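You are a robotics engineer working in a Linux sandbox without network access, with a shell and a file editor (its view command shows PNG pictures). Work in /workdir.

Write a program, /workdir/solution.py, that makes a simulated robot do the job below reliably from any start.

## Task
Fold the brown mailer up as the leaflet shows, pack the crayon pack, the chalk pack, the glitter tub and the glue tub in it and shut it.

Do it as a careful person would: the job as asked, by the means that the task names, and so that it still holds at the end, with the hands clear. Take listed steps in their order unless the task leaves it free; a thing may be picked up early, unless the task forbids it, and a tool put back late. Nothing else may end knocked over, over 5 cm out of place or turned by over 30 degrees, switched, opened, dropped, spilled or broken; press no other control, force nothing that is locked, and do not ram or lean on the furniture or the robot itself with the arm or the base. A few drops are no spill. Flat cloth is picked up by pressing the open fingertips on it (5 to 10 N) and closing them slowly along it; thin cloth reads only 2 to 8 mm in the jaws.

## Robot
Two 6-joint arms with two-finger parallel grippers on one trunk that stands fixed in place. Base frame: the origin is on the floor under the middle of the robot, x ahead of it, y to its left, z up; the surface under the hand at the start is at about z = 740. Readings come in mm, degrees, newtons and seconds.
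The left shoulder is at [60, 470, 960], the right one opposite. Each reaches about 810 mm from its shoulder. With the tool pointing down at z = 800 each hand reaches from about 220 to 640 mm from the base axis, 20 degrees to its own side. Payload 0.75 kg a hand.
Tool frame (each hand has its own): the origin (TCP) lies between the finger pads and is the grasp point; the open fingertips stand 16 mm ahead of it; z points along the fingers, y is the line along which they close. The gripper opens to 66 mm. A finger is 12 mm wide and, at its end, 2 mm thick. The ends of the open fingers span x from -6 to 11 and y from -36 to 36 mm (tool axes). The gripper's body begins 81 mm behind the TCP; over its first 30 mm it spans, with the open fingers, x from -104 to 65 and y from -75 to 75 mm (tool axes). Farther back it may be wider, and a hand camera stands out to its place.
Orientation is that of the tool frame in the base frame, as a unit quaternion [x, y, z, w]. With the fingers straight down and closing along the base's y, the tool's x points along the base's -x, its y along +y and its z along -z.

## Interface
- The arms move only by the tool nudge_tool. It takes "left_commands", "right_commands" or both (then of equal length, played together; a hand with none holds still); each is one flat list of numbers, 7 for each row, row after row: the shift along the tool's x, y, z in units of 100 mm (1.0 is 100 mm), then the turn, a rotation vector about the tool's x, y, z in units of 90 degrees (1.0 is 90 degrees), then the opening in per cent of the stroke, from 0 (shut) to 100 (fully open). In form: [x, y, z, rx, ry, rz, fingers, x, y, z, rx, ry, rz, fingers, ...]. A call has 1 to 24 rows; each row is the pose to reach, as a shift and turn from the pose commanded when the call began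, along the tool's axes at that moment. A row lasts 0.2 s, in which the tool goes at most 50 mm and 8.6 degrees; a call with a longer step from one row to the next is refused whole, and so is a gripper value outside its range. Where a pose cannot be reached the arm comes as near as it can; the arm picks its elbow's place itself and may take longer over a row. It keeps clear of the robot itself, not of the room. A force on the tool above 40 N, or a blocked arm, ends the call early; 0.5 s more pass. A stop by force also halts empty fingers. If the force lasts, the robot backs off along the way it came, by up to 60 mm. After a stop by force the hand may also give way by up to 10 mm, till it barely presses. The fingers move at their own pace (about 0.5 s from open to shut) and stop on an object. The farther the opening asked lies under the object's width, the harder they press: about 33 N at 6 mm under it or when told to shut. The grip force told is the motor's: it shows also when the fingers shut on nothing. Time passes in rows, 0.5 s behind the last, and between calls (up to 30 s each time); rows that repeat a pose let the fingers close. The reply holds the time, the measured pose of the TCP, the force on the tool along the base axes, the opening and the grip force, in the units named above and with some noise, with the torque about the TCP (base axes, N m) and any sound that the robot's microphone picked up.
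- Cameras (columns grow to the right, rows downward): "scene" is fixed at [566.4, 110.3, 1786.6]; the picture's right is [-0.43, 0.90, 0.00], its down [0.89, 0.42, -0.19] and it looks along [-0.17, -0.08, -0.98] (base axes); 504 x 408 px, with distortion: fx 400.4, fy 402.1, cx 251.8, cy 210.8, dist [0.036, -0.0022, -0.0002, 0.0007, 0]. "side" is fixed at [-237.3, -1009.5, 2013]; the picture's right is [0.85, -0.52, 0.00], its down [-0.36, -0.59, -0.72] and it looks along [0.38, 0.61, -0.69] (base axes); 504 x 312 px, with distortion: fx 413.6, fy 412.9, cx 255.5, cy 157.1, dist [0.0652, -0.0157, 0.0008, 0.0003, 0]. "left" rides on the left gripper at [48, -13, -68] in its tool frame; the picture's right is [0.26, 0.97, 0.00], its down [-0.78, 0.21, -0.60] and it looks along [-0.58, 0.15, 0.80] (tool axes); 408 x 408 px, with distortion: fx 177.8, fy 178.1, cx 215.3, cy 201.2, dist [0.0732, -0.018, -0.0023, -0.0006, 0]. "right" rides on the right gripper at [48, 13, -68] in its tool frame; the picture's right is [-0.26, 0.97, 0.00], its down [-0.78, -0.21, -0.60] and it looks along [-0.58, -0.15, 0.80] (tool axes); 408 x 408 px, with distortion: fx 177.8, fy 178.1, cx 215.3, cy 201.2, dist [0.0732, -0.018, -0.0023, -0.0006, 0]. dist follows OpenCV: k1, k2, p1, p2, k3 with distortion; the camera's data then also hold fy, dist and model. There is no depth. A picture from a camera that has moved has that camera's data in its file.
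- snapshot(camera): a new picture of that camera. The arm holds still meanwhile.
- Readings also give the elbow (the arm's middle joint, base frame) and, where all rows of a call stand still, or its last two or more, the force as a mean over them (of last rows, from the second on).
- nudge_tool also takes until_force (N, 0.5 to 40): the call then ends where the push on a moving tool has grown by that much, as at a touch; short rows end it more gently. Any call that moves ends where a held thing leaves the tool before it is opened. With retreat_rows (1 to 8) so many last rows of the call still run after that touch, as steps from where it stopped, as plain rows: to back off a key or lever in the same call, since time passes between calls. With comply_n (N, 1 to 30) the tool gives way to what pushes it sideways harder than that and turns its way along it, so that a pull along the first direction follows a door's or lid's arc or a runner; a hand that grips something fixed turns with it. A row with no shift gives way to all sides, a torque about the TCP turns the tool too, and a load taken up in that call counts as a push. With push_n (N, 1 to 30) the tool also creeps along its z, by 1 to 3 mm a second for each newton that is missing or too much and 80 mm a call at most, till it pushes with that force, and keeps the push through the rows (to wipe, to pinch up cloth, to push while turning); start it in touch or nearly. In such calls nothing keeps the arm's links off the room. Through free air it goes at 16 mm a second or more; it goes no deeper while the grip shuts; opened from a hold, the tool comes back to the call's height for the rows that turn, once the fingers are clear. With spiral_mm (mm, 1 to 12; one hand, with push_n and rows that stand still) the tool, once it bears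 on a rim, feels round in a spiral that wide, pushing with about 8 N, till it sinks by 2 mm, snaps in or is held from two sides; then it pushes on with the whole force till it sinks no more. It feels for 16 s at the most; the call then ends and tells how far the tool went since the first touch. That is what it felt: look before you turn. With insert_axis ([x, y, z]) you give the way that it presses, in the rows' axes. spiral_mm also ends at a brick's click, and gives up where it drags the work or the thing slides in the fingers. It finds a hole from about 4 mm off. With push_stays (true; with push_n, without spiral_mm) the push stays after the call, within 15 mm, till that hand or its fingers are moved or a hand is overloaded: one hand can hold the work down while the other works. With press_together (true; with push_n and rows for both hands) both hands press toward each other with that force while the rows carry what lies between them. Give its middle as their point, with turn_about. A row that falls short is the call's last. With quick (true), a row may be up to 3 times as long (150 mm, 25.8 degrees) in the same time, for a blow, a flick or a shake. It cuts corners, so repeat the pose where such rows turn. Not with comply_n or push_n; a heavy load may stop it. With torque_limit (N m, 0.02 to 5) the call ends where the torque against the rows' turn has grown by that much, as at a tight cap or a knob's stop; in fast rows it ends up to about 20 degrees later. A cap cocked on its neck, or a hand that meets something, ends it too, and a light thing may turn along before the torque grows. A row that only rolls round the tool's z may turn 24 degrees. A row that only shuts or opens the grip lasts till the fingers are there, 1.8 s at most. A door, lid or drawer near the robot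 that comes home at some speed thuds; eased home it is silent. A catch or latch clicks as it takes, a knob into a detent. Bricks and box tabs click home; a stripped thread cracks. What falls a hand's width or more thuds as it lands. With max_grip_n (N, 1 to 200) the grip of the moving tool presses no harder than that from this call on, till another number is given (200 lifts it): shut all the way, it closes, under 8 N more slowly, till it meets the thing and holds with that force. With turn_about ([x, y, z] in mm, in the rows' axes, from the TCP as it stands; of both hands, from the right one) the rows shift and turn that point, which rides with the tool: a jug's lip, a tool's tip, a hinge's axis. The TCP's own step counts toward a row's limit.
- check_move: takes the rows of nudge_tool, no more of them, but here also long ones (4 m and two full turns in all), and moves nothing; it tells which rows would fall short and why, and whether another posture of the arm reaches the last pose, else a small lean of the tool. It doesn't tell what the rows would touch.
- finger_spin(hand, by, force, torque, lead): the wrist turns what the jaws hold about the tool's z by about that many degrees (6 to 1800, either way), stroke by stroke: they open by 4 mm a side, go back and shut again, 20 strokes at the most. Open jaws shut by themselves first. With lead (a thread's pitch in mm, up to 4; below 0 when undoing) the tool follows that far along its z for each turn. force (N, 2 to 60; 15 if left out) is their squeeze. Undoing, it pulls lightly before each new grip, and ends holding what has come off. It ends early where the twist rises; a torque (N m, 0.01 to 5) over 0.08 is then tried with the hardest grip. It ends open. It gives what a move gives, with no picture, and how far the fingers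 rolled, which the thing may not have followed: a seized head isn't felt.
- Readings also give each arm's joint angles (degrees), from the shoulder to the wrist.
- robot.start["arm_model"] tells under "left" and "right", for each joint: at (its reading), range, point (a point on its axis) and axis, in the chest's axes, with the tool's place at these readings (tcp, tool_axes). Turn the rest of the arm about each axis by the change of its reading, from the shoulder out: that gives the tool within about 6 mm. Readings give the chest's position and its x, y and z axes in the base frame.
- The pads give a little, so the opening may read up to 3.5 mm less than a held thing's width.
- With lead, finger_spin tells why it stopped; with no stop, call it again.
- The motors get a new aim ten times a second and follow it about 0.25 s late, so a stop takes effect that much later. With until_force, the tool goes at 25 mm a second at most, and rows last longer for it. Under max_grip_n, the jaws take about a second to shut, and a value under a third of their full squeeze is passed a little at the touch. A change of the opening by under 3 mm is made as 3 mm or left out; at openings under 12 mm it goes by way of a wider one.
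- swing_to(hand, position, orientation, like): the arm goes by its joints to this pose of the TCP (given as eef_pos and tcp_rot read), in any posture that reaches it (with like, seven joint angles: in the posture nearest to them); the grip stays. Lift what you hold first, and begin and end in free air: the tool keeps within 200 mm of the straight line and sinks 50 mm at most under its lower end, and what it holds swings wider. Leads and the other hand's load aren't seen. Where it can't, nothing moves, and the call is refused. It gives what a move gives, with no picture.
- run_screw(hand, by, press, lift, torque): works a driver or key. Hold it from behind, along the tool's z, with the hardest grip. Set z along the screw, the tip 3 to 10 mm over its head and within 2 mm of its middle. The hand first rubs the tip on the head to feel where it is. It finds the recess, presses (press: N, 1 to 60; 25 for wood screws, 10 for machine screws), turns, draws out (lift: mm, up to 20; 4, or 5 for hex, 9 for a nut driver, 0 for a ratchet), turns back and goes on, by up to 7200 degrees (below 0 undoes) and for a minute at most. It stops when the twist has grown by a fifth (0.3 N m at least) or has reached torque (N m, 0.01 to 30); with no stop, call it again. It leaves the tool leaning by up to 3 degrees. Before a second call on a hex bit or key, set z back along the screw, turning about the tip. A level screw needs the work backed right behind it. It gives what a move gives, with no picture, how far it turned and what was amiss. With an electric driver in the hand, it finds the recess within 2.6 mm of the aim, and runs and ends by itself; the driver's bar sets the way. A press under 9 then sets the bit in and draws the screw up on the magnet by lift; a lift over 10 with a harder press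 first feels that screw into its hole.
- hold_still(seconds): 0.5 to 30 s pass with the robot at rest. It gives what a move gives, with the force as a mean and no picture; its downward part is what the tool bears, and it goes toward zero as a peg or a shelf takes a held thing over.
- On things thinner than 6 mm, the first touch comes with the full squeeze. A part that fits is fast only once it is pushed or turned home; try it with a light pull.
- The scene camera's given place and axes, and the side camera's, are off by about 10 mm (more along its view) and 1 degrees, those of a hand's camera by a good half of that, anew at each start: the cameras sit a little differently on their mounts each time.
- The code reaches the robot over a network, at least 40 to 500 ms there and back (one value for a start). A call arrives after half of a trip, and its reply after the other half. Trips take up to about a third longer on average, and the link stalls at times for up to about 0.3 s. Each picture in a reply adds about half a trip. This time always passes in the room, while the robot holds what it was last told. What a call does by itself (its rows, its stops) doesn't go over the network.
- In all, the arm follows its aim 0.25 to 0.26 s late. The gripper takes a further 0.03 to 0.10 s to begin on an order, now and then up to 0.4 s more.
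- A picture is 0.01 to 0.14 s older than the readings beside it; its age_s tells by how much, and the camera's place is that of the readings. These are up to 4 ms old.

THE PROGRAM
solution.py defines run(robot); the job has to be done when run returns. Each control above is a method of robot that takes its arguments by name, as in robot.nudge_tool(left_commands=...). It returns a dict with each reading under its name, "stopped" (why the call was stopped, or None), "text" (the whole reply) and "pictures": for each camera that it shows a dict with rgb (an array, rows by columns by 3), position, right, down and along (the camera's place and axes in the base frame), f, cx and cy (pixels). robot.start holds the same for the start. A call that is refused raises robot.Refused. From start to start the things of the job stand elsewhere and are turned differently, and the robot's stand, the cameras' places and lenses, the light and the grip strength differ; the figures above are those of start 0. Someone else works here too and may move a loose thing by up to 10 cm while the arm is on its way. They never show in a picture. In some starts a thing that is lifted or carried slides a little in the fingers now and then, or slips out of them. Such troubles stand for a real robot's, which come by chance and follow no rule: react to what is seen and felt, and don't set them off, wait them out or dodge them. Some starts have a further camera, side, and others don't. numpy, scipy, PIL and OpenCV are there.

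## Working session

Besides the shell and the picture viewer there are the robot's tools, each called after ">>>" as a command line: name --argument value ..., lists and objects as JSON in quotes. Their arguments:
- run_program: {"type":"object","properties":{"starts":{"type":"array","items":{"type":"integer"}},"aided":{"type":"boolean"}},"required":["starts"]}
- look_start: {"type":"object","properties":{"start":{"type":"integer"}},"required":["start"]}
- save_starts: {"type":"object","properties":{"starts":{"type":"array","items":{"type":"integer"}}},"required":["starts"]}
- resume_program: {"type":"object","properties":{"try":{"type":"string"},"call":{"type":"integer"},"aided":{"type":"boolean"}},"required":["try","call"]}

Start 0 reads:
clock: 0.0
left_eef_pos: [345.4, 69.3, 994.4]
left_tcp_rot: [0.003, 1.0, 0.007, -0.005]
left_wrist_force: [-0.6, 0.6, -0.8]
left_wrist_torque: [-0.07, -0.01, 0.0]
left_grip_width: 66.1
left_grip_force: 0.1
left_joint angles: [54.5, 28.5, 0.0, 61.7, 0.0, 90.9, 54.2]
left_elbow: [172.9, 311.0, 1195.0]
right_eef_pos: [307.7, -173.9, 1070.6]
right_tcp_rot: [-0.002, 1.0, -0.006, -0.004]
right_wrist_force: [-2.0, -0.3, -0.3]
right_wrist_torque: [0.02, 0.02, -0.01]
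right_grip_width: 66.1
right_grip_force: 0.0
right_joint angles: [50.1, 5.8, 0.0, 80.7, 0.0, 94.3, 49.9]
right_elbow: [117.0, -401.0, 1252.0]
chest position: [0.0, -0.1, 959.9]
chest axes: [[1.0, 0.0, 0.0], [0.0, 1.0, 0.0], [0.0, 0.0, 1.0]]
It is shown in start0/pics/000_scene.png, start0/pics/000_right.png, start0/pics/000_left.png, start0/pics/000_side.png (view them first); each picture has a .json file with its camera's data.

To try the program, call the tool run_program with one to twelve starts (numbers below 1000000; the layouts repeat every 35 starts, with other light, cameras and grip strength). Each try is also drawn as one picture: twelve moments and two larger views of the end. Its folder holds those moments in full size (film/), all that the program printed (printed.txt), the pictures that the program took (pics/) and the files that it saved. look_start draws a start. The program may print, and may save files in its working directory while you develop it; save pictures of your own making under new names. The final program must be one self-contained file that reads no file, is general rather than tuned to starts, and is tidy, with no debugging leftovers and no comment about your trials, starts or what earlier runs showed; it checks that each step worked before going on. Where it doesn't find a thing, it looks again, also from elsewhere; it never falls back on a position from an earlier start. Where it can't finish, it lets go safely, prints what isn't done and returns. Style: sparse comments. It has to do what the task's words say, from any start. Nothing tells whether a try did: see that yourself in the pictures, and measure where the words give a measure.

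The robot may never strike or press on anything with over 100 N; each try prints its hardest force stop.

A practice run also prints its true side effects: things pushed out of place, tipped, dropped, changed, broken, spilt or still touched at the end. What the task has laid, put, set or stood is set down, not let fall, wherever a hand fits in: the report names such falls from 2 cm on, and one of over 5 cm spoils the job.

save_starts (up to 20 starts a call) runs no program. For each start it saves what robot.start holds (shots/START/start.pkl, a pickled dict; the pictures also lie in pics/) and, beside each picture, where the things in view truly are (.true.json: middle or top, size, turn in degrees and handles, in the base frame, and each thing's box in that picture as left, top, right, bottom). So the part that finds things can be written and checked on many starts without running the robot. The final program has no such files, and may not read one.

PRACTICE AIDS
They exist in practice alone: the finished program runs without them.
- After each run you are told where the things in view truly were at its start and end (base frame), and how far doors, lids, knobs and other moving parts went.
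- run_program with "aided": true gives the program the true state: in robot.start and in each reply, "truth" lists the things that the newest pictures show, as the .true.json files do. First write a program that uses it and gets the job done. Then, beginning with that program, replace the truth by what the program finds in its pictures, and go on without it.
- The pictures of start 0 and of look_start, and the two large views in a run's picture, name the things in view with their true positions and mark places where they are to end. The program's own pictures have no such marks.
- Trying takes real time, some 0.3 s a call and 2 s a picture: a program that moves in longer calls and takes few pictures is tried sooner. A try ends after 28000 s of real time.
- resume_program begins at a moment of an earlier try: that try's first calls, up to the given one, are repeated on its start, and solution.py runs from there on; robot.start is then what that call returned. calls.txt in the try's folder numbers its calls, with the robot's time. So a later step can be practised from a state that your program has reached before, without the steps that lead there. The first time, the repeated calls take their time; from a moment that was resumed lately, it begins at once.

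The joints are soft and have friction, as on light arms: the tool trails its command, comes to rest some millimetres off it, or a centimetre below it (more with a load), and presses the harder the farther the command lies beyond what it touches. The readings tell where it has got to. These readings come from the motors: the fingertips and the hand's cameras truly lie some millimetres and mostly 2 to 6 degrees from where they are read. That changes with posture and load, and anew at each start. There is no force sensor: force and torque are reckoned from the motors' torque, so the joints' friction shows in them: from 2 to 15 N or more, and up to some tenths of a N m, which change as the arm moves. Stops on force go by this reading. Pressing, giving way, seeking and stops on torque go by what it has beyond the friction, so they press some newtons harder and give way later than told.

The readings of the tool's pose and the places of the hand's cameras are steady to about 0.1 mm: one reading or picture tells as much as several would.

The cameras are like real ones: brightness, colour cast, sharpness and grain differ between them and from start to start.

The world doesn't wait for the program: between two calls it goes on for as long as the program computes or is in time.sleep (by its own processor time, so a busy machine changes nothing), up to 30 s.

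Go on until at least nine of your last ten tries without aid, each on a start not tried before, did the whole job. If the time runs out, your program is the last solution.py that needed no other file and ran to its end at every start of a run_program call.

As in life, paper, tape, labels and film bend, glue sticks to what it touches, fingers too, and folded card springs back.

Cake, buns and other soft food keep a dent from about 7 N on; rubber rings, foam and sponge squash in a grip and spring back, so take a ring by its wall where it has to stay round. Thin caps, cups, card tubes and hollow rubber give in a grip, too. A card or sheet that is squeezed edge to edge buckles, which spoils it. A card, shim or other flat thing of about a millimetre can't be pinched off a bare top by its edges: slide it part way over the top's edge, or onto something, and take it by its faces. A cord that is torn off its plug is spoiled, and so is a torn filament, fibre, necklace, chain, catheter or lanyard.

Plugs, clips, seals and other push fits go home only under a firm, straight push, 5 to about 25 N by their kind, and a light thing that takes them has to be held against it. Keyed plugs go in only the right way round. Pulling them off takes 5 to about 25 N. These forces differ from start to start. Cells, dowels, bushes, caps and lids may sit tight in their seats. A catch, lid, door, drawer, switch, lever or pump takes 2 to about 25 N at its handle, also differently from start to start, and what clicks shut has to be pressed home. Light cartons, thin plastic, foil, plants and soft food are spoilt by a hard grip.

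```bash
cd /workdir; ls -laR . | head -50; cat start0/pics/*.json; nproc; free -g; python3 -c "import cv2,scipy,numpy;print(cv2.__version__,scipy.__version__,numpy.__version__)"
```

```text
.:
total 16
drwxr-xr-x  4 agent agent 4096 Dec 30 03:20 .
drwxr-xr-x 22 root  root  4096 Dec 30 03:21 ..
drwxr-xr-x  2 agent agent 4096 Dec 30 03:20 pics
drwxr-xr-x  3 agent agent 4096 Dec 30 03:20 start0

./pics:
total 8
drwxr-xr-x 2 agent agent 4096 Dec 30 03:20 .
drwxr-xr-x 4 agent agent 4096 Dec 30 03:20 ..

./start0:
total 12
drwxr-xr-x 3 agent agent 4096 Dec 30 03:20 .
drwxr-xr-x 4 agent agent 4096 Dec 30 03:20 ..
drwxr-xr-x 2 agent agent 4096 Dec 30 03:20 pics

./start0/pics:
total 1032
drwxr-xr-x 2 agent agent   4096 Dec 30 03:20 .
drwxr-xr-x 3 agent agent   4096 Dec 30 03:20 ..
-rw-r--r-- 1 agent agent    272 Jan  1  1970 000_left.json
-rw-r--r-- 1 agent agent 241103 Jan  1  1970 000_left.png
-rw-r--r-- 1 agent agent    276 Jan  1  1970 000_right.json
-rw-r--r-- 1 agent agent 262554 Jan  1  1970 000_right.png
-rw-r--r-- 1 agent agent    274 Jan  1  1970 000_scene.json
-rw-r--r-- 1 agent agent 290924 Jan  1  1970 000_scene.png
-rw-r--r-- 1 agent agent    277 Jan  1  1970 000_side.json
-rw-r--r-- 1 agent agent 227645 Jan  1  1970 000_side.png
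{"position": [299.0, 56.3, 1062.5], "right": [-0.2523, 0.9675, 0.0166], "down": [0.7827, 0.194, 0.5915], "along": [0.569, 0.1622, -0.8062], "f": 177.8, "cx": 215.3, "cy": 201.2, "fy": 178.1, "dist": [0.0732, -0.018, -0.0023, -0.0006, 0], "model": "radial", "age_s": 0.038}{"position": [260.8, -159.8, 1138.3], "right": [0.2517, 0.9677, -0.0139], "down": [0.7821, -0.195, 0.592], "along": [0.5701, -0.1599, -0.8059], "f": 177.8, "cx": 215.3, "cy": 201.2, "fy": 178.1, "dist": [0.0732, -0.018, -0.0023, -0.0006, 0], "model": "radial", "age_s": 0.029}{"position": [566.4, 110.3, 1786.6], "right": [-0.4314, 0.9022, 0.0], "down": [0.8852, 0.4232, -0.1931], "along": [-0.1742, -0.0833, -0.9812], "f": 400.4, "cx": 251.8, "cy": 210.8, "fy": 402.1, "dist": [0.036, -0.0022, -0.0002, 0.0007, 0], "model": "radial", "age_s": 0.053}{"position": [-237.3, -1009.5, 2013.0], "right": [0.8511, -0.5249, 0.0], "down": [-0.3636, -0.5895, -0.7213], "along": [0.3786, 0.6139, -0.6926], "f": 413.6, "cx": 255.5, "cy": 157.1, "fy": 412.9, "dist": [0.0652, -0.0157, 0.0008, 0.0003, 0], "model": "radial", "age_s": 0.039}2
               total        used        free      shared  buff/cache   available
Mem:               3           0           3           0           0           3
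Swap:              0           0           0
4.12.0 1.16.1 2.3.5
```

View /workdir/start0/pics/000_scene.png

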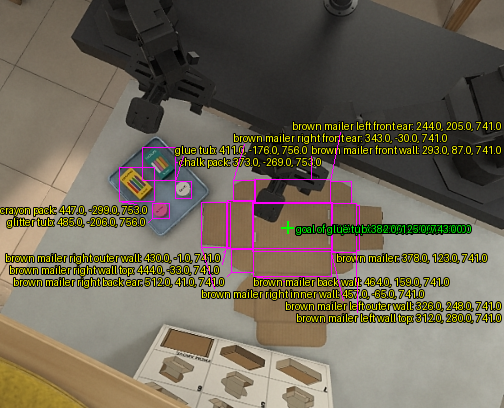

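View /workdir/start0/pics/000_right.png

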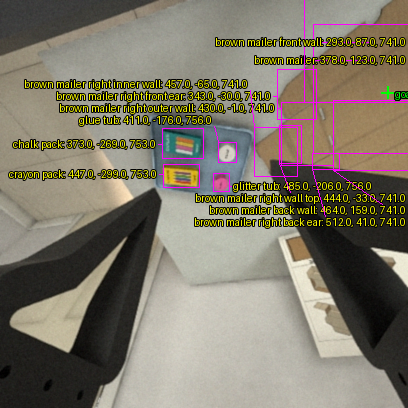

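View /workdir/start0/pics/000_left.png

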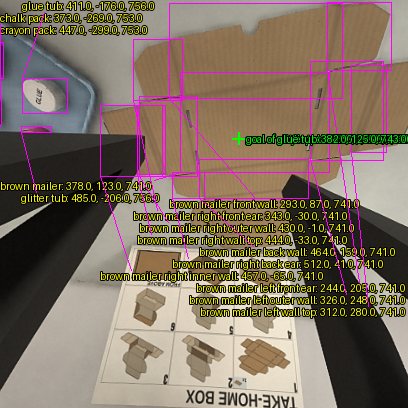

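View /workdir/start0/pics/000_side.png

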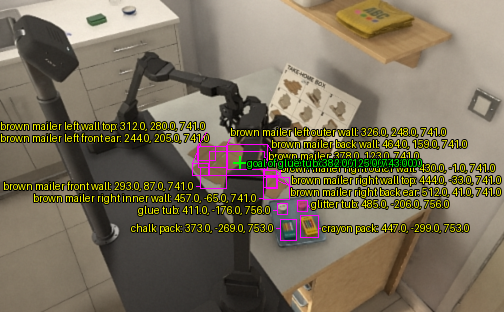

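>>> save_starts --starts '[0,1,2,3,4,5,6,7,8,9,10,11,12,13,14,15,16,17,18,19]'

```text
shots/0: start.pkl, pics/000_scene.true.json, pics/000_right.true.json, pics/000_left.true.json, pics/000_side.true.json
shots/1: start.pkl, pics/000_scene.true.json, pics/000_right.true.json, pics/000_left.true.json, pics/000_side.true.json
shots/2: start.pkl, pics/000_scene.true.json, pics/000_right.true.json, pics/000_left.true.json, pics/000_side.true.json
shots/3: start.pkl, pics/000_scene.true.json, pics/000_right.true.json, pics/000_left.true.json, pics/000_side.true.json
shots/4: start.pkl, pics/000_scene.true.json, pics/000_right.true.json, pics/000_left.true.json, pics/000_side.true.json
shots/5: start.pkl, pics/000_scene.true.json, pics/000_right.true.json, pics/000_left.true.json, pics/000_side.true.json
shots/6: start.pkl, pics/000_scene.true.json, pics/000_right.true.json, pics/000_left.true.json, pics/000_side.true.json
shots/7: start.pkl, pics/000_scene.true.json, pics/000_right.true.json, pics/000_left.true.json, pics/000_side.true.json
shots/8: start.pkl, pics/000_scene.true.json, pics/000_right.true.json, pics/000_left.true.json, pics/000_side.true.json
shots/9: start.pkl, pics/000_scene.true.json, pics/000_right.true.json, pics/000_left.true.json, pics/000_side.true.json
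shots/10: start.pkl, pics/000_scene.true.json, pics/000_right.true.json, pics/000_left.true.json, pics/000_side.true.json
shots/11: start.pkl, pics/000_scene.true.json, pics/000_right.true.json, pics/000_left.true.json, pics/000_side.true.json
shots/12: start.pkl, pics/000_scene.true.json, pics/000_right.true.json, pics/000_left.true.json, pics/000_side.true.json
shots/13: start.pkl, pics/000_scene.true.json, pics/000_right.true.json, pics/000_left.true.json, pics/000_side.true.json
shots/14: start.pkl, pics/000_scene.true.json, pics/000_right.true.json, pics/000_left.true.json, pics/000_side.true.json
shots/15: start.pkl, pics/000_scene.true.json, pics/000_right.true.json, pics/000_left.true.json, pics/000_side.true.json
shots/16: start.pkl, pics/000_scene.true.json, pics/000_right.true.json, pics/000_left.true.json, pics/000_side.true.json
shots/17: start.pkl, pics/000_scene.true.json, pics/000_right.true.json, pics/000_left.true.json, pics/000_side.true.json
shots/18: start.pkl, pics/000_scene.true.json, pics/000_right.true.json, pics/000_left.true.json, pics/000_side.true.json
shots/19: start.pkl, pics/000_scene.true.json, pics/000_right.true.json, pics/000_left.true.json, pics/000_side.true.json
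```

>>> save_starts --starts '[20,21,22,23,24,25,26,27,28,29,30,31,32,33,34]'

```text
shots/20: start.pkl, pics/000_scene.true.json, pics/000_right.true.json, pics/000_left.true.json, pics/000_side.true.json
shots/21: start.pkl, pics/000_scene.true.json, pics/000_right.true.json, pics/000_left.true.json, pics/000_side.true.json
shots/22: start.pkl, pics/000_scene.true.json, pics/000_right.true.json, pics/000_left.true.json, pics/000_side.true.json
shots/23: start.pkl, pics/000_scene.true.json, pics/000_right.true.json, pics/000_left.true.json, pics/000_side.true.json
shots/24: start.pkl, pics/000_scene.true.json, pics/000_right.true.json, pics/000_left.true.json, pics/000_side.true.json
shots/25: start.pkl, pics/000_scene.true.json, pics/000_right.true.json, pics/000_left.true.json, pics/000_side.true.json
shots/26: start.pkl, pics/000_scene.true.json, pics/000_right.true.json, pics/000_left.true.json, pics/000_side.true.json
shots/27: start.pkl, pics/000_scene.true.json, pics/000_right.true.json, pics/000_left.true.json, pics/000_side.true.json
shots/28: start.pkl, pics/000_scene.true.json, pics/000_right.true.json, pics/000_left.true.json, pics/000_side.true.json
shots/29: start.pkl, pics/000_scene.true.json, pics/000_right.true.json, pics/000_left.true.json, pics/000_side.true.json
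shots/30: start.pkl, pics/000_scene.true.json, pics/000_right.true.json, pics/000_left.true.json, pics/000_side.true.json
shots/31: start.pkl, pics/000_scene.true.json, pics/000_right.true.json, pics/000_left.true.json, pics/000_side.true.json
shots/32: start.pkl, pics/000_scene.true.json, pics/000_right.true.json, pics/000_left.true.json, pics/000_side.true.json
shots/33: start.pkl, pics/000_scene.true.json, pics/000_right.true.json, pics/000_left.true.json, pics/000_side.true.json
shots/34: start.pkl, pics/000_scene.true.json, pics/000_right.true.json, pics/000_left.true.json, pics/000_side.true.json
```

```bash
cd /workdir; ls -R shots/0; cat shots/0/pics/000_scene.true.json; python3 -c "
import pickle
d=pickle.load(open('shots/0/start.pkl','rb'))
for k,v in d.items():
    if k!='pictures': print(k,':',v)
for k,v in d['pictures'].items():
    print(k,{a:(b if a!='rgb' else b.shape) for a,b in v.items()})
"
```

```text
shots/0:
pics
start.pkl

shots/0/pics:
000_left.json
000_left.png
000_left.true.json
000_right.json
000_right.png
000_right.true.json
000_scene.json
000_scene.png
000_scene.true.json
000_side.json
000_side.png
000_side.true.json
{"time_s": 0.0, "things": [{"name": "brown mailer", "centre": [378.0, 123.0, 741.0], "size": [206.0, 123.0, 3.0], "yaw": -67.0, "tilt": 0, "foot_top_z": [740.0, 743.0], "box": [252, 202, 332, 251]}, {"name": "crayon pack", "centre": [447.0, -299.0, 753.0], "size": [44.0, 82.0, 18.0], "yaw": 161.0, "tilt": 0, "foot_top_z": [744.0, 762.0], "box": [119, 167, 154, 201]}, {"name": "brown mailer inside", "top": [382.0, 125.0, 743.0], "size": [162.0, 96.0], "yaw": -67.0}, {"name": "chalk pack", "centre": [373.0, -269.0, 753.0], "size": [44.0, 82.0, 18.0], "yaw": 156.0, "tilt": 0, "foot_top_z": [744.0, 762.0], "box": [142, 147, 175, 180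]}, {"name": "glitter tub", "centre": [485.0, -206.0, 756.0], "size": [38.0, 38.0, 25.0], "yaw": 158.0, "tilt": 0, "foot_top_z": [744.0, 769.0], "box": [152, 203, 169, 218]}, {"name": "glue tub", "centre": [411.0, -176.0, 756.0], "size": [38.0, 38.0, 25.0], "yaw": 158.0, "tilt": 0, "foot_top_z": [744.0, 769.0], "box": [175, 181, 191, 198]}, {"name": "brown mailer front wall", "centre": [293.0, 87.0, 741.0], "moves": "turns", "axis": [-0.39, 0.92, 0.0], "pivot": [321.0, 99.0, 741.0], "now": 0.0, "shut_open": [90.0, 0.0], "box": [254, 179, 330, 203]}, {"name": "brown mailer right front ear", "centre": [343.0, -30.0, 741.0], "handles": [[355.0, -49.0, 741.0]], "moves": "turns", "axis": [-0.92, -0.39, 0.0], "pivot": [330.0, -5.0, 741.0], "now": -0.0, "shut_open": [90.0, 0.0], "box": [233, 180, 255, 201]}, {"name": "brown mailer right outer wall", "centre": [430.0, -1.0, 741.0], "moves": "turns", "axis": [-0.92, -0.39, 0.0], "pivot": [418.0, 28.0, 741.0], "now": 0.0, "shut_open": [90.0, 0.0], "box": [227, 200, 253, 248]}, {"name": "brown mailer right wall top", "centre": [444.0, -33.0, 741.0], "moves": "turns", "axis": [-0.92, -0.39, 0.0], "pivot": [443.0, -30.0, 741.0], "now": 0.0, "shut_open": [90.0, 0.0], "box": [226, 202, 230, 247]}, {"name": "brown mailer back wall", "centre": [464.0, 159.0, 741.0], "moves": "turns", "axis": [0.39, -0.92, 0.0], "pivot": [435.0, 147.0, 741.0], "now": -0.0, "shut_open": [90.0, 0.0], "box": [253, 248, 331, 276]}, {"name": "brown mailer right back ear", "centre": [512.0, 41.0, 741.0], "handles": [[517.0, 20.0, 741.0]], "moves": "turns", "axis": [-0.92, -0.39, 0.0], "pivot": [503.0, 68.0, 741.0], "now": 0.0, "shut_open": [90.0, 0.0], "box": [231, 249, 253, 272]}, {"name": "brown mailer right inner wall", "centre": [457.0, -65.0, 741.0], "handles":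 [[466.0, -86.0, 741.0]], "moves": "turns", "axis": [-0.92, -0.39, 0.0], "pivot": [445.0, -36.0, 741.0], "now": 0.0, "shut_open": [90.0, 0.0], "box": [201, 202, 227, 247]}, {"name": "brown mailer left front ear", "centre": [244.0, 205.0, 741.0], "handles": [[239.0, 227.0, 741.0]], "moves": "turns", "axis": [0.92, 0.39, 0.0], "pivot": [253.0, 179.0, 741.0], "now": -0.0, "shut_open": [90.0, 0.0], "box": [330, 181, 351, 203]}, {"name": "brown mailer left outer wall", "centre": [326.0, 248.0, 741.0], "moves": "turns", "axis": [0.92, 0.39, 0.0], "pivot": [338.0, 218.0, 741.0], "now": 0.0, "shut_open": [90.0, 0.0], "box": [331, 203, 356, 252]}, {"name": "brown mailer left wall top", "centre": [312.0, 280.0, 741.0], "moves": "turns", "axis": [0.92, 0.39, 0.0], "pivot": [314.0, 277.0, 741.0], "now": 0.0, "shut_open": [90.0, 0.0], "box": [356, 205, 359, 250]}]}stopped : None
text : clock: 0.0
left_eef_pos: [345.4, 69.3, 994.4]
left_tcp_rot: [0.003, 1.0, 0.007, -0.005]
left_wrist_force: [-0.6, 0.6, -0.8]
left_wrist_torque: [-0.07, -0.01, 0.0]
left_grip_width: 66.1
left_grip_force: 0.1
left_joint angles: [54.5, 28.5, 0.0, 61.7, 0.0, 90.9, 54.2]
left_elbow: [172.9, 311.0, 1195.0]
right_eef_pos: [307.7, -173.9, 1070.6]
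right_tcp_rot: [-0.002, 1.0, -0.006, -0.004]
right_wrist_force: [-2.0, -0.3, -0.3]
right_wrist_torque: [0.02, 0.02, -0.01]
right_grip_width: 66.1
right_grip_force: 0.0
right_joint angles: [50.1, 5.8, 0.0, 80.7, 0.0, 94.3, 49.9]
right_elbow: [117.0, -401.0, 1252.0]
chest position: [0.0, -0.1, 959.9]
chest axes: [[1.0, 0.0, 0.0], [0.0, 1.0, 0.0], [0.0, 0.0, 1.0]]
clock : 0.0
left_eef_pos : [345.4, 69.3, 994.4]
left_tcp_rot : [0.003, 1.0, 0.007, -0.005]
left_wrist_force : [-0.6, 0.6, -0.8]
left_wrist_torque : [-0.07, -0.01, 0.0]
left_grip_width : 66.1
left_grip_force : 0.1
left_joint angles : [54.5, 28.5, 0.0, 61.7, 0.0, 90.9, 54.2]
left_elbow : [172.9, 311.0, 1195.0]
right_eef_pos : [307.7, -173.9, 1070.6]
right_tcp_rot : [-0.002, 1.0, -0.006, -0.004]
right_wrist_force : [-2.0, -0.3, -0.3]
right_wrist_torque : [0.02, 0.02, -0.01]
right_grip_width : 66.1
right_grip_force : 0.0
right_joint angles : [50.1, 5.8, 0.0, 80.7, 0.0, 94.3, 49.9]
right_elbow : [117.0, -401.0, 1252.0]
chest position : [0.0, -0.1, 959.9]
chest axes : [[1.0, 0.0, 0.0], [0.0, 1.0, 0.0], [0.0, 0.0, 1.0]]
arm_model : {'left': {'at': [54.55, 28.49, 0.0, 61.67, 0.01, 90.86, 54.23], 'range': [[-175.0, 175.0], [-104.0, 70.0], [0.0, 0.0], [2.0, 178.0], [-175.0, 175.0], [-105.0, 126.0], [-175.0, 175.0]], 'point': [[60.0, 470.0, -48.1], [60.0, 470.0, 0.0], [60.0, 470.0, 0.0], [173.4, 310.8, 235.3], [289.4, 147.9, 234.7], [347.4, 66.4, 234.4], [346.3, 67.9, 129.7]], 'axis': [[0.0, 0.0, -1.0], [0.8146, 0.5801, 0.0], [0.0, 0.0, 0.0], [0.8146, 0.5801, 0.0], [-0.5801, 0.8146, 0.0028], [0.8146, 0.5801, -0.0002], [0.0105, -0.0144, 0.9998]], 'slides': [False, False, False, False, False, False, False], 'tcp': [345.4, 69.3, 34.7], 'tool_axes': [[-0.9999, 0.0047, 0.0098], [0.0049, 0.9999, 0.0143], [-0.0097, 0.0144, -0.9999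]]}, 'right': {'at': [50.13, 5.82, 0.0, 80.75, -0.03, 94.28, 49.9], 'range': [[-175.0, 175.0], [-104.0, 70.0], [0.0, 0.0], [2.0, 178.0], [-175.0, 175.0], [-105.0, 126.0], [-175.0, 175.0]], 'point': [[60.0, -470.0, -48.0], [60.0, -470.0, 0.0], [60.0, -470.0, 0.0], [117.5, -401.2, 292.4], [245.4, -247.9, 304.4], [309.4, -171.3, 310.4], [308.5, -172.5, 205.6]], 'axis': [[0.0, 0.0, 1.0], [-0.7675, 0.641, 0.0], [0.0, 0.0, 0.0], [-0.7675, 0.641, 0.0], [0.6398, 0.7662, 0.0599], [-0.7675, 0.641, -0.0006], [-0.009, -0.0117, -0.9999]], 'slides': [False, False, False, False, False, False, False], 'tcp': [307.7, -173.7, 110.7], 'tool_axes': [[-1.0, -0.0033, 0.0082], [-0.0034, 0.9999, -0.0116], [-0.0082, -0.0117, -0.9999]]}}
scene {'position': array([ 566.4,  110.3, 1786.6]), 'right': array([-0.4314,  0.9022,  0.    ]), 'down': array([ 0.8852,  0.4232, -0.1931]), 'along': array([-0.1742, -0.0833, -0.9812]), 'f': 400.4, 'cx': 251.8, 'cy': 210.8, 'fy': 402.1, 'dist': array([ 0.036 , -0.0022, -0.0002,  0.0007,  0.    ]), 'model': 'radial', 'age_s': 0.053, 'rgb': (408, 504, 3)}
right {'position': array([ 260.8, -159.8, 1138.3]), 'right': array([ 0.2517,  0.9677, -0.0139]), 'down': array([ 0.7821, -0.195 ,  0.592 ]), 'along': array([ 0.5701, -0.1599, -0.8059]), 'f': 177.8, 'cx': 215.3, 'cy': 201.2, 'fy': 178.1, 'dist': array([ 0.0732, -0.018 , -0.0023, -0.0006,  0.    ]), 'model': 'radial', 'age_s': 0.029, 'rgb': (408, 408, 3)}
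left {'position': array([ 299. ,   56.3, 1062.5]), 'right': array([-0.2523,  0.9675,  0.0166]), 'down': array([0.7827, 0.194 , 0.5915]), 'along': array([ 0.569 ,  0.1622, -0.8062]), 'f': 177.8, 'cx': 215.3, 'cy': 201.2, 'fy': 178.1, 'dist': array([ 0.0732, -0.018 , -0.0023, -0.0006,  0.    ]), 'model': 'radial', 'age_s': 0.038, 'rgb': (408, 408, 3)}
side {'position': array([ -237.3, -1009.5,  2013. ]), 'right': array([ 0.8511, -0.5249,  0.    ]), 'down': array([-0.3636, -0.5895, -0.7213]), 'along': array([ 0.3786,  0.6139, -0.6926]), 'f': 413.6, 'cx': 255.5, 'cy': 157.1, 'fy': 412.9, 'dist': array([ 0.0652, -0.0157,  0.0008,  0.0003,  0.    ]), 'model': 'radial', 'age_s': 0.039, 'rgb': (312, 504, 3)}
```

```bash
cd /workdir; mkdir -p tmp; cat > view.py <<'E'
import sys,cv2,numpy as np
def up(path,out,s=2,crop=None):
    im=cv2.imread(path)
    if crop: im=im[crop[1]:crop[3],crop[0]:crop[2]]
    cv2.imwrite(out,cv2.resize(im,None,fx=s,fy=s,interpolation=cv2.INTER_CUBIC))
if __name__=='__main__':
    a=sys.argv
    up(a[1],a[2],float(a[3]),[int(x) for x in a[4:8]] if len(a)>4 else None)
E
python3 view.py shots/0/pics/000_scene.png tmp/a.png 3 80 100 440 408; python3 view.py shots/0/pics/000_left.png tmp/b.png 2.5
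python3 - <<'E'
import json
for s in range(35):
    d={}
    for c in ['scene','left','right','side']:
        try:
            for t in json.load(open(f'shots/{s}/pics/000_{c}.true.json'))['things']: d[t['name']]=t
        except FileNotFoundError: print('no',c)
    m=d['brown mailer']
    print(s,m['centre'],m['size'],m['yaw'],d.get('brown mailer inside',{}).get('size'),[ (k[:5],d[k]['centre'],d[k]['yaw']) for k in d if 'mailer' not in k])
E
```

```text
0 [378.0, 123.0, 741.0] [206.0, 123.0, 3.0] -67.0 [162.0, 96.0] [('crayo', [447.0, -299.0, 753.0], 161.0), ('chalk', [373.0, -269.0, 753.0], 156.0), ('glitt', [485.0, -206.0, 756.0], 158.0), ('glue ', [411.0, -176.0, 756.0], 158.0)]
1 [294.0, 220.0, 741.0] [206.0, 123.0, 3.0] -62.0 [162.0, 96.0] [('crayo', [373.0, -223.0, 753.0], 73.0), ('chalk', [401.0, -148.0, 753.0], 68.0), ('glitt', [467.0, -257.0, 756.0], 70.0), ('glue ', [494.0, -182.0, 756.0], 70.0), ('goods', [426.0, -200.0, 746.0], 70.0)]
2 [355.0, 142.0, 741.0] [206.0, 123.0, 3.0] -74.0 [162.0, 96.0] [('crayo', [402.0, -199.0, 753.0], -74.0), ('chalk', [420.0, -277.0, 753.0], -79.0), ('glitt', [305.0, -221.0, 756.0], -77.0), ('glue ', [322.0, -299.0, 756.0], -77.0), ('goods', [370.0, -247.0, 746.0], -77.0)]
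3 [391.0, 211.0, 741.0] [206.0, 123.0, 3.0] -72.0 [162.0, 96.0] [('crayo', [451.0, -253.0, 753.0], 128.0), ('chalk', [405.0, -187.0, 753.0], 123.0), ('glitt', [532.0, -195.0, 756.0], 125.0), ('glue ', [486.0, -130.0, 756.0], 125.0), ('goods', [462.0, -196.0, 746.0], 125.0)]
4 [337.0, 275.0, 741.0] [206.0, 123.0, 3.0] -126.0 [162.0, 96.0] [('crayo', [369.0, -228.0, 753.0], 141.0), ('chalk', [309.0, -175.0, 753.0], 136.0), ('glitt', [436.0, -154.0, 756.0], 138.0), ('glue ', [377.0, -101.0, 756.0], 138.0), ('goods', [367.0, -170.0, 746.0], 138.0)]
5 [356.0, 182.0, 741.0] [206.0, 123.0, 3.0] -81.0 [162.0, 96.0] [('crayo', [529.0, -164.0, 753.0], -90.0), ('chalk', [525.0, -244.0, 753.0], -95.0), ('glitt', [429.0, -159.0, 756.0], -93.0), ('glue ', [425.0, -239.0, 756.0], -93.0)]
6 [333.0, 185.0, 741.0] [206.0, 123.0, 3.0] -99.0 [162.0, 96.0] [('crayo', [492.0, -276.0, 753.0], -136.0), ('chalk', [432.0, -329.0, 753.0], -141.0), ('glitt', [426.0, -201.0, 756.0], -139.0), ('glue ', [366.0, -254.0, 756.0], -139.0), ('goods', [434.0, -271.0, 746.0], -139.0)]
7 [277.0, 274.0, 741.0] [206.0, 123.0, 3.0] -114.0 [162.0, 96.0] [('crayo', [387.0, -169.0, 753.0], 14.0), ('chalk', [466.0, -154.0, 753.0], 9.0), ('glitt', [406.0, -268.0, 756.0], 11.0), ('glue ', [485.0, -252.0, 756.0], 11.0), ('goods', [434.0, -203.0, 746.0], 11.0)]
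8 [274.0, 266.0, 741.0] [206.0, 123.0, 3.0] -103.0 [162.0, 96.0] [('crayo', [361.0, -271.0, 753.0], 80.0), ('chalk', [380.0, -193.0, 753.0], 75.0), ('glitt', [458.0, -294.0, 756.0], 77.0), ('glue ', [477.0, -216.0, 756.0], 77.0), ('goods', [411.0, -242.0, 746.0], 77.0)]
9 [344.0, 161.0, 741.0] [206.0, 123.0, 3.0] -79.0 [162.0, 96.0] [('crayo', [400.0, -377.0, 753.0], 102.0), ('chalk', [388.0, -298.0, 753.0], 97.0), ('glitt', [499.0, -362.0, 756.0], 99.0), ('glue ', [487.0, -283.0, 756.0], 99.0), ('goods', [435.0, -331.0, 746.0], 99.0)]
10 [368.0, 163.0, 741.0] [206.0, 123.0, 3.0] -66.0 [162.0, 96.0] [('crayo', [390.0, -291.0, 753.0], 147.0), ('chalk', [325.0, -244.0, 753.0], 142.0), ('glitt', [449.0, -210.0, 756.0], 144.0), ('glue ', [384.0, -163.0, 756.0], 144.0), ('goods', [382.0, -233.0, 746.0], 144.0)]
11 [356.0, 166.0, 741.0] [206.0, 123.0, 3.0] -122.0 [162.0, 96.0] [('crayo', [378.0, -137.0, 753.0], -13.0), ('chalk', [455.0, -159.0, 753.0], -18.0), ('glitt', [350.0, -233.0, 756.0], -16.0), ('glue ', [427.0, -255.0, 756.0], -16.0), ('goods', [405.0, -188.0, 746.0], -16.0)]
12 [314.0, 208.0, 741.0] [206.0, 123.0, 3.0] -123.0 [162.0, 96.0] [('crayo', [384.0, -269.0, 753.0], 139.0), ('chalk', [327.0, -213.0, 753.0], 134.0), ('glitt', [454.0, -197.0, 756.0], 136.0), ('glue ', [397.0, -142.0, 756.0], 136.0), ('goods', [385.0, -211.0, 746.0], 136.0)]
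13 [335.0, 274.0, 741.0] [206.0, 123.0, 3.0] -110.0 [162.0, 96.0] [('crayo', [366.0, -208.0, 753.0], 95.0), ('chalk', [362.0, -128.0, 753.0], 90.0), ('glitt', [465.0, -204.0, 756.0], 92.0), ('glue ', [462.0, -124.0, 756.0], 92.0), ('goods', [406.0, -166.0, 746.0], 92.0)]
14 [325.0, 285.0, 741.0] [206.0, 123.0, 3.0] -119.0 [162.0, 96.0] [('crayo', [460.0, -45.0, 753.0], -99.0), ('chalk', [443.0, -123.0, 753.0], -104.0), ('glitt', [362.0, -24.0, 756.0], -102.0), ('glue ', [346.0, -102.0, 756.0], -102.0), ('goods', [411.0, -75.0, 746.0], -102.0)]
15 [364.0, 224.0, 741.0] [206.0, 123.0, 3.0] -80.0 [162.0, 96.0] [('crayo', [322.0, -231.0, 753.0], 111.0), ('chalk', [298.0, -155.0, 753.0], 106.0), ('glitt', [417.0, -200.0, 756.0], 108.0), ('glue ', [393.0, -124.0, 756.0], 108.0), ('goods', [350.0, -180.0, 746.0], 108.0)]
16 [397.0, 229.0, 741.0] [206.0, 123.0, 3.0] -85.0 [162.0, 96.0] [('crayo', [437.0, -260.0, 753.0], 23.0), ('chalk', [512.0, -233.0, 753.0], 18.0), ('glitt', [471.0, -354.0, 756.0], 20.0), ('glue ', [546.0, -327.0, 756.0], 20.0), ('goods', [489.0, -286.0, 746.0], 20.0)]
17 [316.0, 326.0, 741.0] [206.0, 123.0, 3.0] -83.0 [162.0, 96.0] [('crayo', [401.0, -5.0, 753.0], -14.0), ('chalk', [478.0, -29.0, 753.0], -19.0), ('glitt', [372.0, -101.0, 756.0], -17.0), ('glue ', [448.0, -124.0, 756.0], -17.0), ('goods', [427.0, -57.0, 746.0], -17.0)]
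18 [313.0, 92.0, 741.0] [206.0, 123.0, 3.0] -65.0 [162.0, 96.0] [('crayo', [410.0, -315.0, 753.0], 171.0), ('chalk', [332.0, -298.0, 753.0], 166.0), ('glitt', [432.0, -218.0, 756.0], 168.0), ('glue ', [353.0, -201.0, 756.0], 168.0), ('goods', [380.0, -266.0, 746.0], 168.0)]
19 [290.0, 219.0, 741.0] [206.0, 123.0, 3.0] -70.0 [162.0, 96.0] [('crayo', [362.0, -128.0, 753.0], -53.0), ('chalk', [407.0, -194.0, 753.0], -58.0), ('glitt', [279.0, -184.0, 756.0], -56.0), ('glue ', [324.0, -250.0, 756.0], -56.0), ('goods', [349.0, -185.0, 746.0], -56.0)]
20 [344.0, 191.0, 741.0] [206.0, 123.0, 3.0] -101.0 [162.0, 96.0] [('crayo', [523.0, -283.0, 753.0], 175.0), ('chalk', [444.0, -272.0, 753.0], 170.0), ('glitt', [536.0, -184.0, 756.0], 172.0), ('glue ', [457.0, -173.0, 756.0], 172.0), ('goods', [489.0, -236.0, 746.0], 172.0)]
21 [274.0, 177.0, 741.0] [206.0, 123.0, 3.0] -88.0 [162.0, 96.0] [('crayo', [310.0, -181.0, 753.0], 4.0), ('chalk', [390.0, -180.0, 753.0], -1.0), ('glitt', [311.0, -281.0, 756.0], 1.0), ('glue ', [391.0, -280.0, 756.0], 1.0), ('goods', [350.0, -223.0, 746.0], 1.0)]
22 [280.0, 172.0, 741.0] [206.0, 123.0, 3.0] -105.0 [162.0, 96.0] [('crayo', [379.0, -363.0, 753.0], 147.0), ('chalk', [314.0, -315.0, 753.0], 142.0), ('glitt', [437.0, -282.0, 756.0], 144.0), ('glue ', [373.0, -235.0, 756.0], 144.0), ('goods', [371.0, -305.0, 746.0], 144.0)]
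23 [362.0, 224.0, 741.0] [206.0, 123.0, 3.0] -64.0 [162.0, 96.0] [('crayo', [458.0, -178.0, 753.0], -173.0), ('chalk', [378.0, -184.0, 753.0], -178.0), ('glitt', [450.0, -78.0, 756.0], -176.0), ('glue ', [371.0, -84.0, 756.0], -176.0), ('goods', [415.0, -139.0, 746.0], -176.0)]
24 [271.0, 293.0, 741.0] [206.0, 123.0, 3.0] -60.0 [162.0, 96.0] [('crayo', [307.0, -145.0, 753.0], -17.0), ('chalk', [382.0, -172.0, 753.0], -22.0), ('glitt', [273.0, -239.0, 756.0], -20.0), ('glue ', [348.0, -266.0, 756.0], -20.0), ('goods', [330.0, -198.0, 746.0], -20.0)]
25 [368.0, 217.0, 741.0] [206.0, 123.0, 3.0] -60.0 [162.0, 96.0] [('crayo', [470.0, -314.0, 753.0], 66.0), ('chalk', [507.0, -242.0, 753.0], 61.0), ('glitt', [559.0, -359.0, 756.0], 63.0), ('glue ', [596.0, -288.0, 756.0], 63.0), ('goods', [526.0, -297.0, 746.0], 63.0)]
26 [401.0, 285.0, 741.0] [206.0, 123.0, 3.0] -60.0 [162.0, 96.0] [('crayo', [300.0, -57.0, 753.0], 15.0), ('chalk', [378.0, -41.0, 753.0], 10.0), ('glitt', [320.0, -155.0, 756.0], 12.0), ('glue ', [398.0, -139.0, 756.0], 12.0), ('goods', [348.0, -91.0, 746.0], 12.0)]
27 [369.0, 146.0, 741.0] [206.0, 123.0, 3.0] -89.0 [162.0, 96.0] [('crayo', [561.0, -310.0, 753.0], -171.0), ('chalk', [481.0, -317.0, 753.0], -176.0), ('glitt', [551.0, -210.0, 756.0], -174.0), ('glue ', [472.0, -218.0, 756.0], -174.0)]
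28 [299.0, 178.0, 741.0] [206.0, 123.0, 3.0] -120.0 [162.0, 96.0] [('crayo', [405.0, -365.0, 753.0], 155.0), ('chalk', [335.0, -327.0, 753.0], 150.0), ('glitt', [453.0, -277.0, 756.0], 152.0), ('glue ', [382.0, -239.0, 756.0], 152.0), ('goods', [390.0, -309.0, 746.0], 152.0)]
29 [269.0, 27.0, 741.0] [206.0, 123.0, 3.0] -110.0 [162.0, 96.0] [('crayo', [325.0, -331.0, 753.0], 83.0), ('chalk', [339.0, -253.0, 753.0], 78.0), ('glitt', [424.0, -349.0, 756.0], 80.0), ('glue ', [438.0, -270.0, 756.0], 80.0)]
30 [339.0, 220.0, 741.0] [206.0, 123.0, 3.0] -111.0 [162.0, 96.0] [('crayo', [358.0, -296.0, 753.0], 109.0), ('chalk', [336.0, -219.0, 753.0], 104.0), ('glitt', [454.0, -268.0, 756.0], 106.0), ('glue ', [432.0, -191.0, 756.0], 106.0), ('goods', [387.0, -246.0, 746.0], 106.0)]
31 [300.0, 162.0, 741.0] [206.0, 123.0, 3.0] -91.0 [162.0, 96.0] [('crayo', [387.0, -107.0, 753.0], -41.0), ('chalk', [444.0, -163.0, 753.0], -46.0), ('glitt', [317.0, -178.0, 756.0], -44.0), ('glue ', [374.0, -234.0, 756.0], -44.0)]
32 [420.0, 266.0, 741.0] [206.0, 123.0, 3.0] -73.0 [162.0, 96.0] [('crayo', [545.0, -101.0, 753.0], -86.0), ('chalk', [546.0, -181.0, 753.0], -91.0), ('glitt', [445.0, -103.0, 756.0], -89.0), ('glue ', [446.0, -183.0, 756.0], -89.0), ('goods', [504.0, -142.0, 746.0], -89.0)]
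33 [349.0, 378.0, 741.0] [206.0, 123.0, 3.0] -96.0 [162.0, 96.0] [('crayo', [412.0, -12.0, 753.0], 10.0), ('chalk', [491.0, -2.0, 753.0], 5.0), ('glitt', [424.0, -111.0, 756.0], 7.0), ('glue ', [504.0, -101.0, 756.0], 7.0), ('goods', [457.0, -48.0, 746.0], 7.0)]
34 [304.0, 197.0, 741.0] [206.0, 123.0, 3.0] -112.0 [162.0, 96.0] [('crayo', [354.0, -239.0, 753.0], -37.0), ('chalk', [415.0, -291.0, 753.0], -42.0), ('glitt', [289.0, -315.0, 756.0], -40.0), ('glue ', [350.0, -367.0, 756.0], -40.0), ('goods', [357.0, -297.0, 746.0], -40.0)]
```

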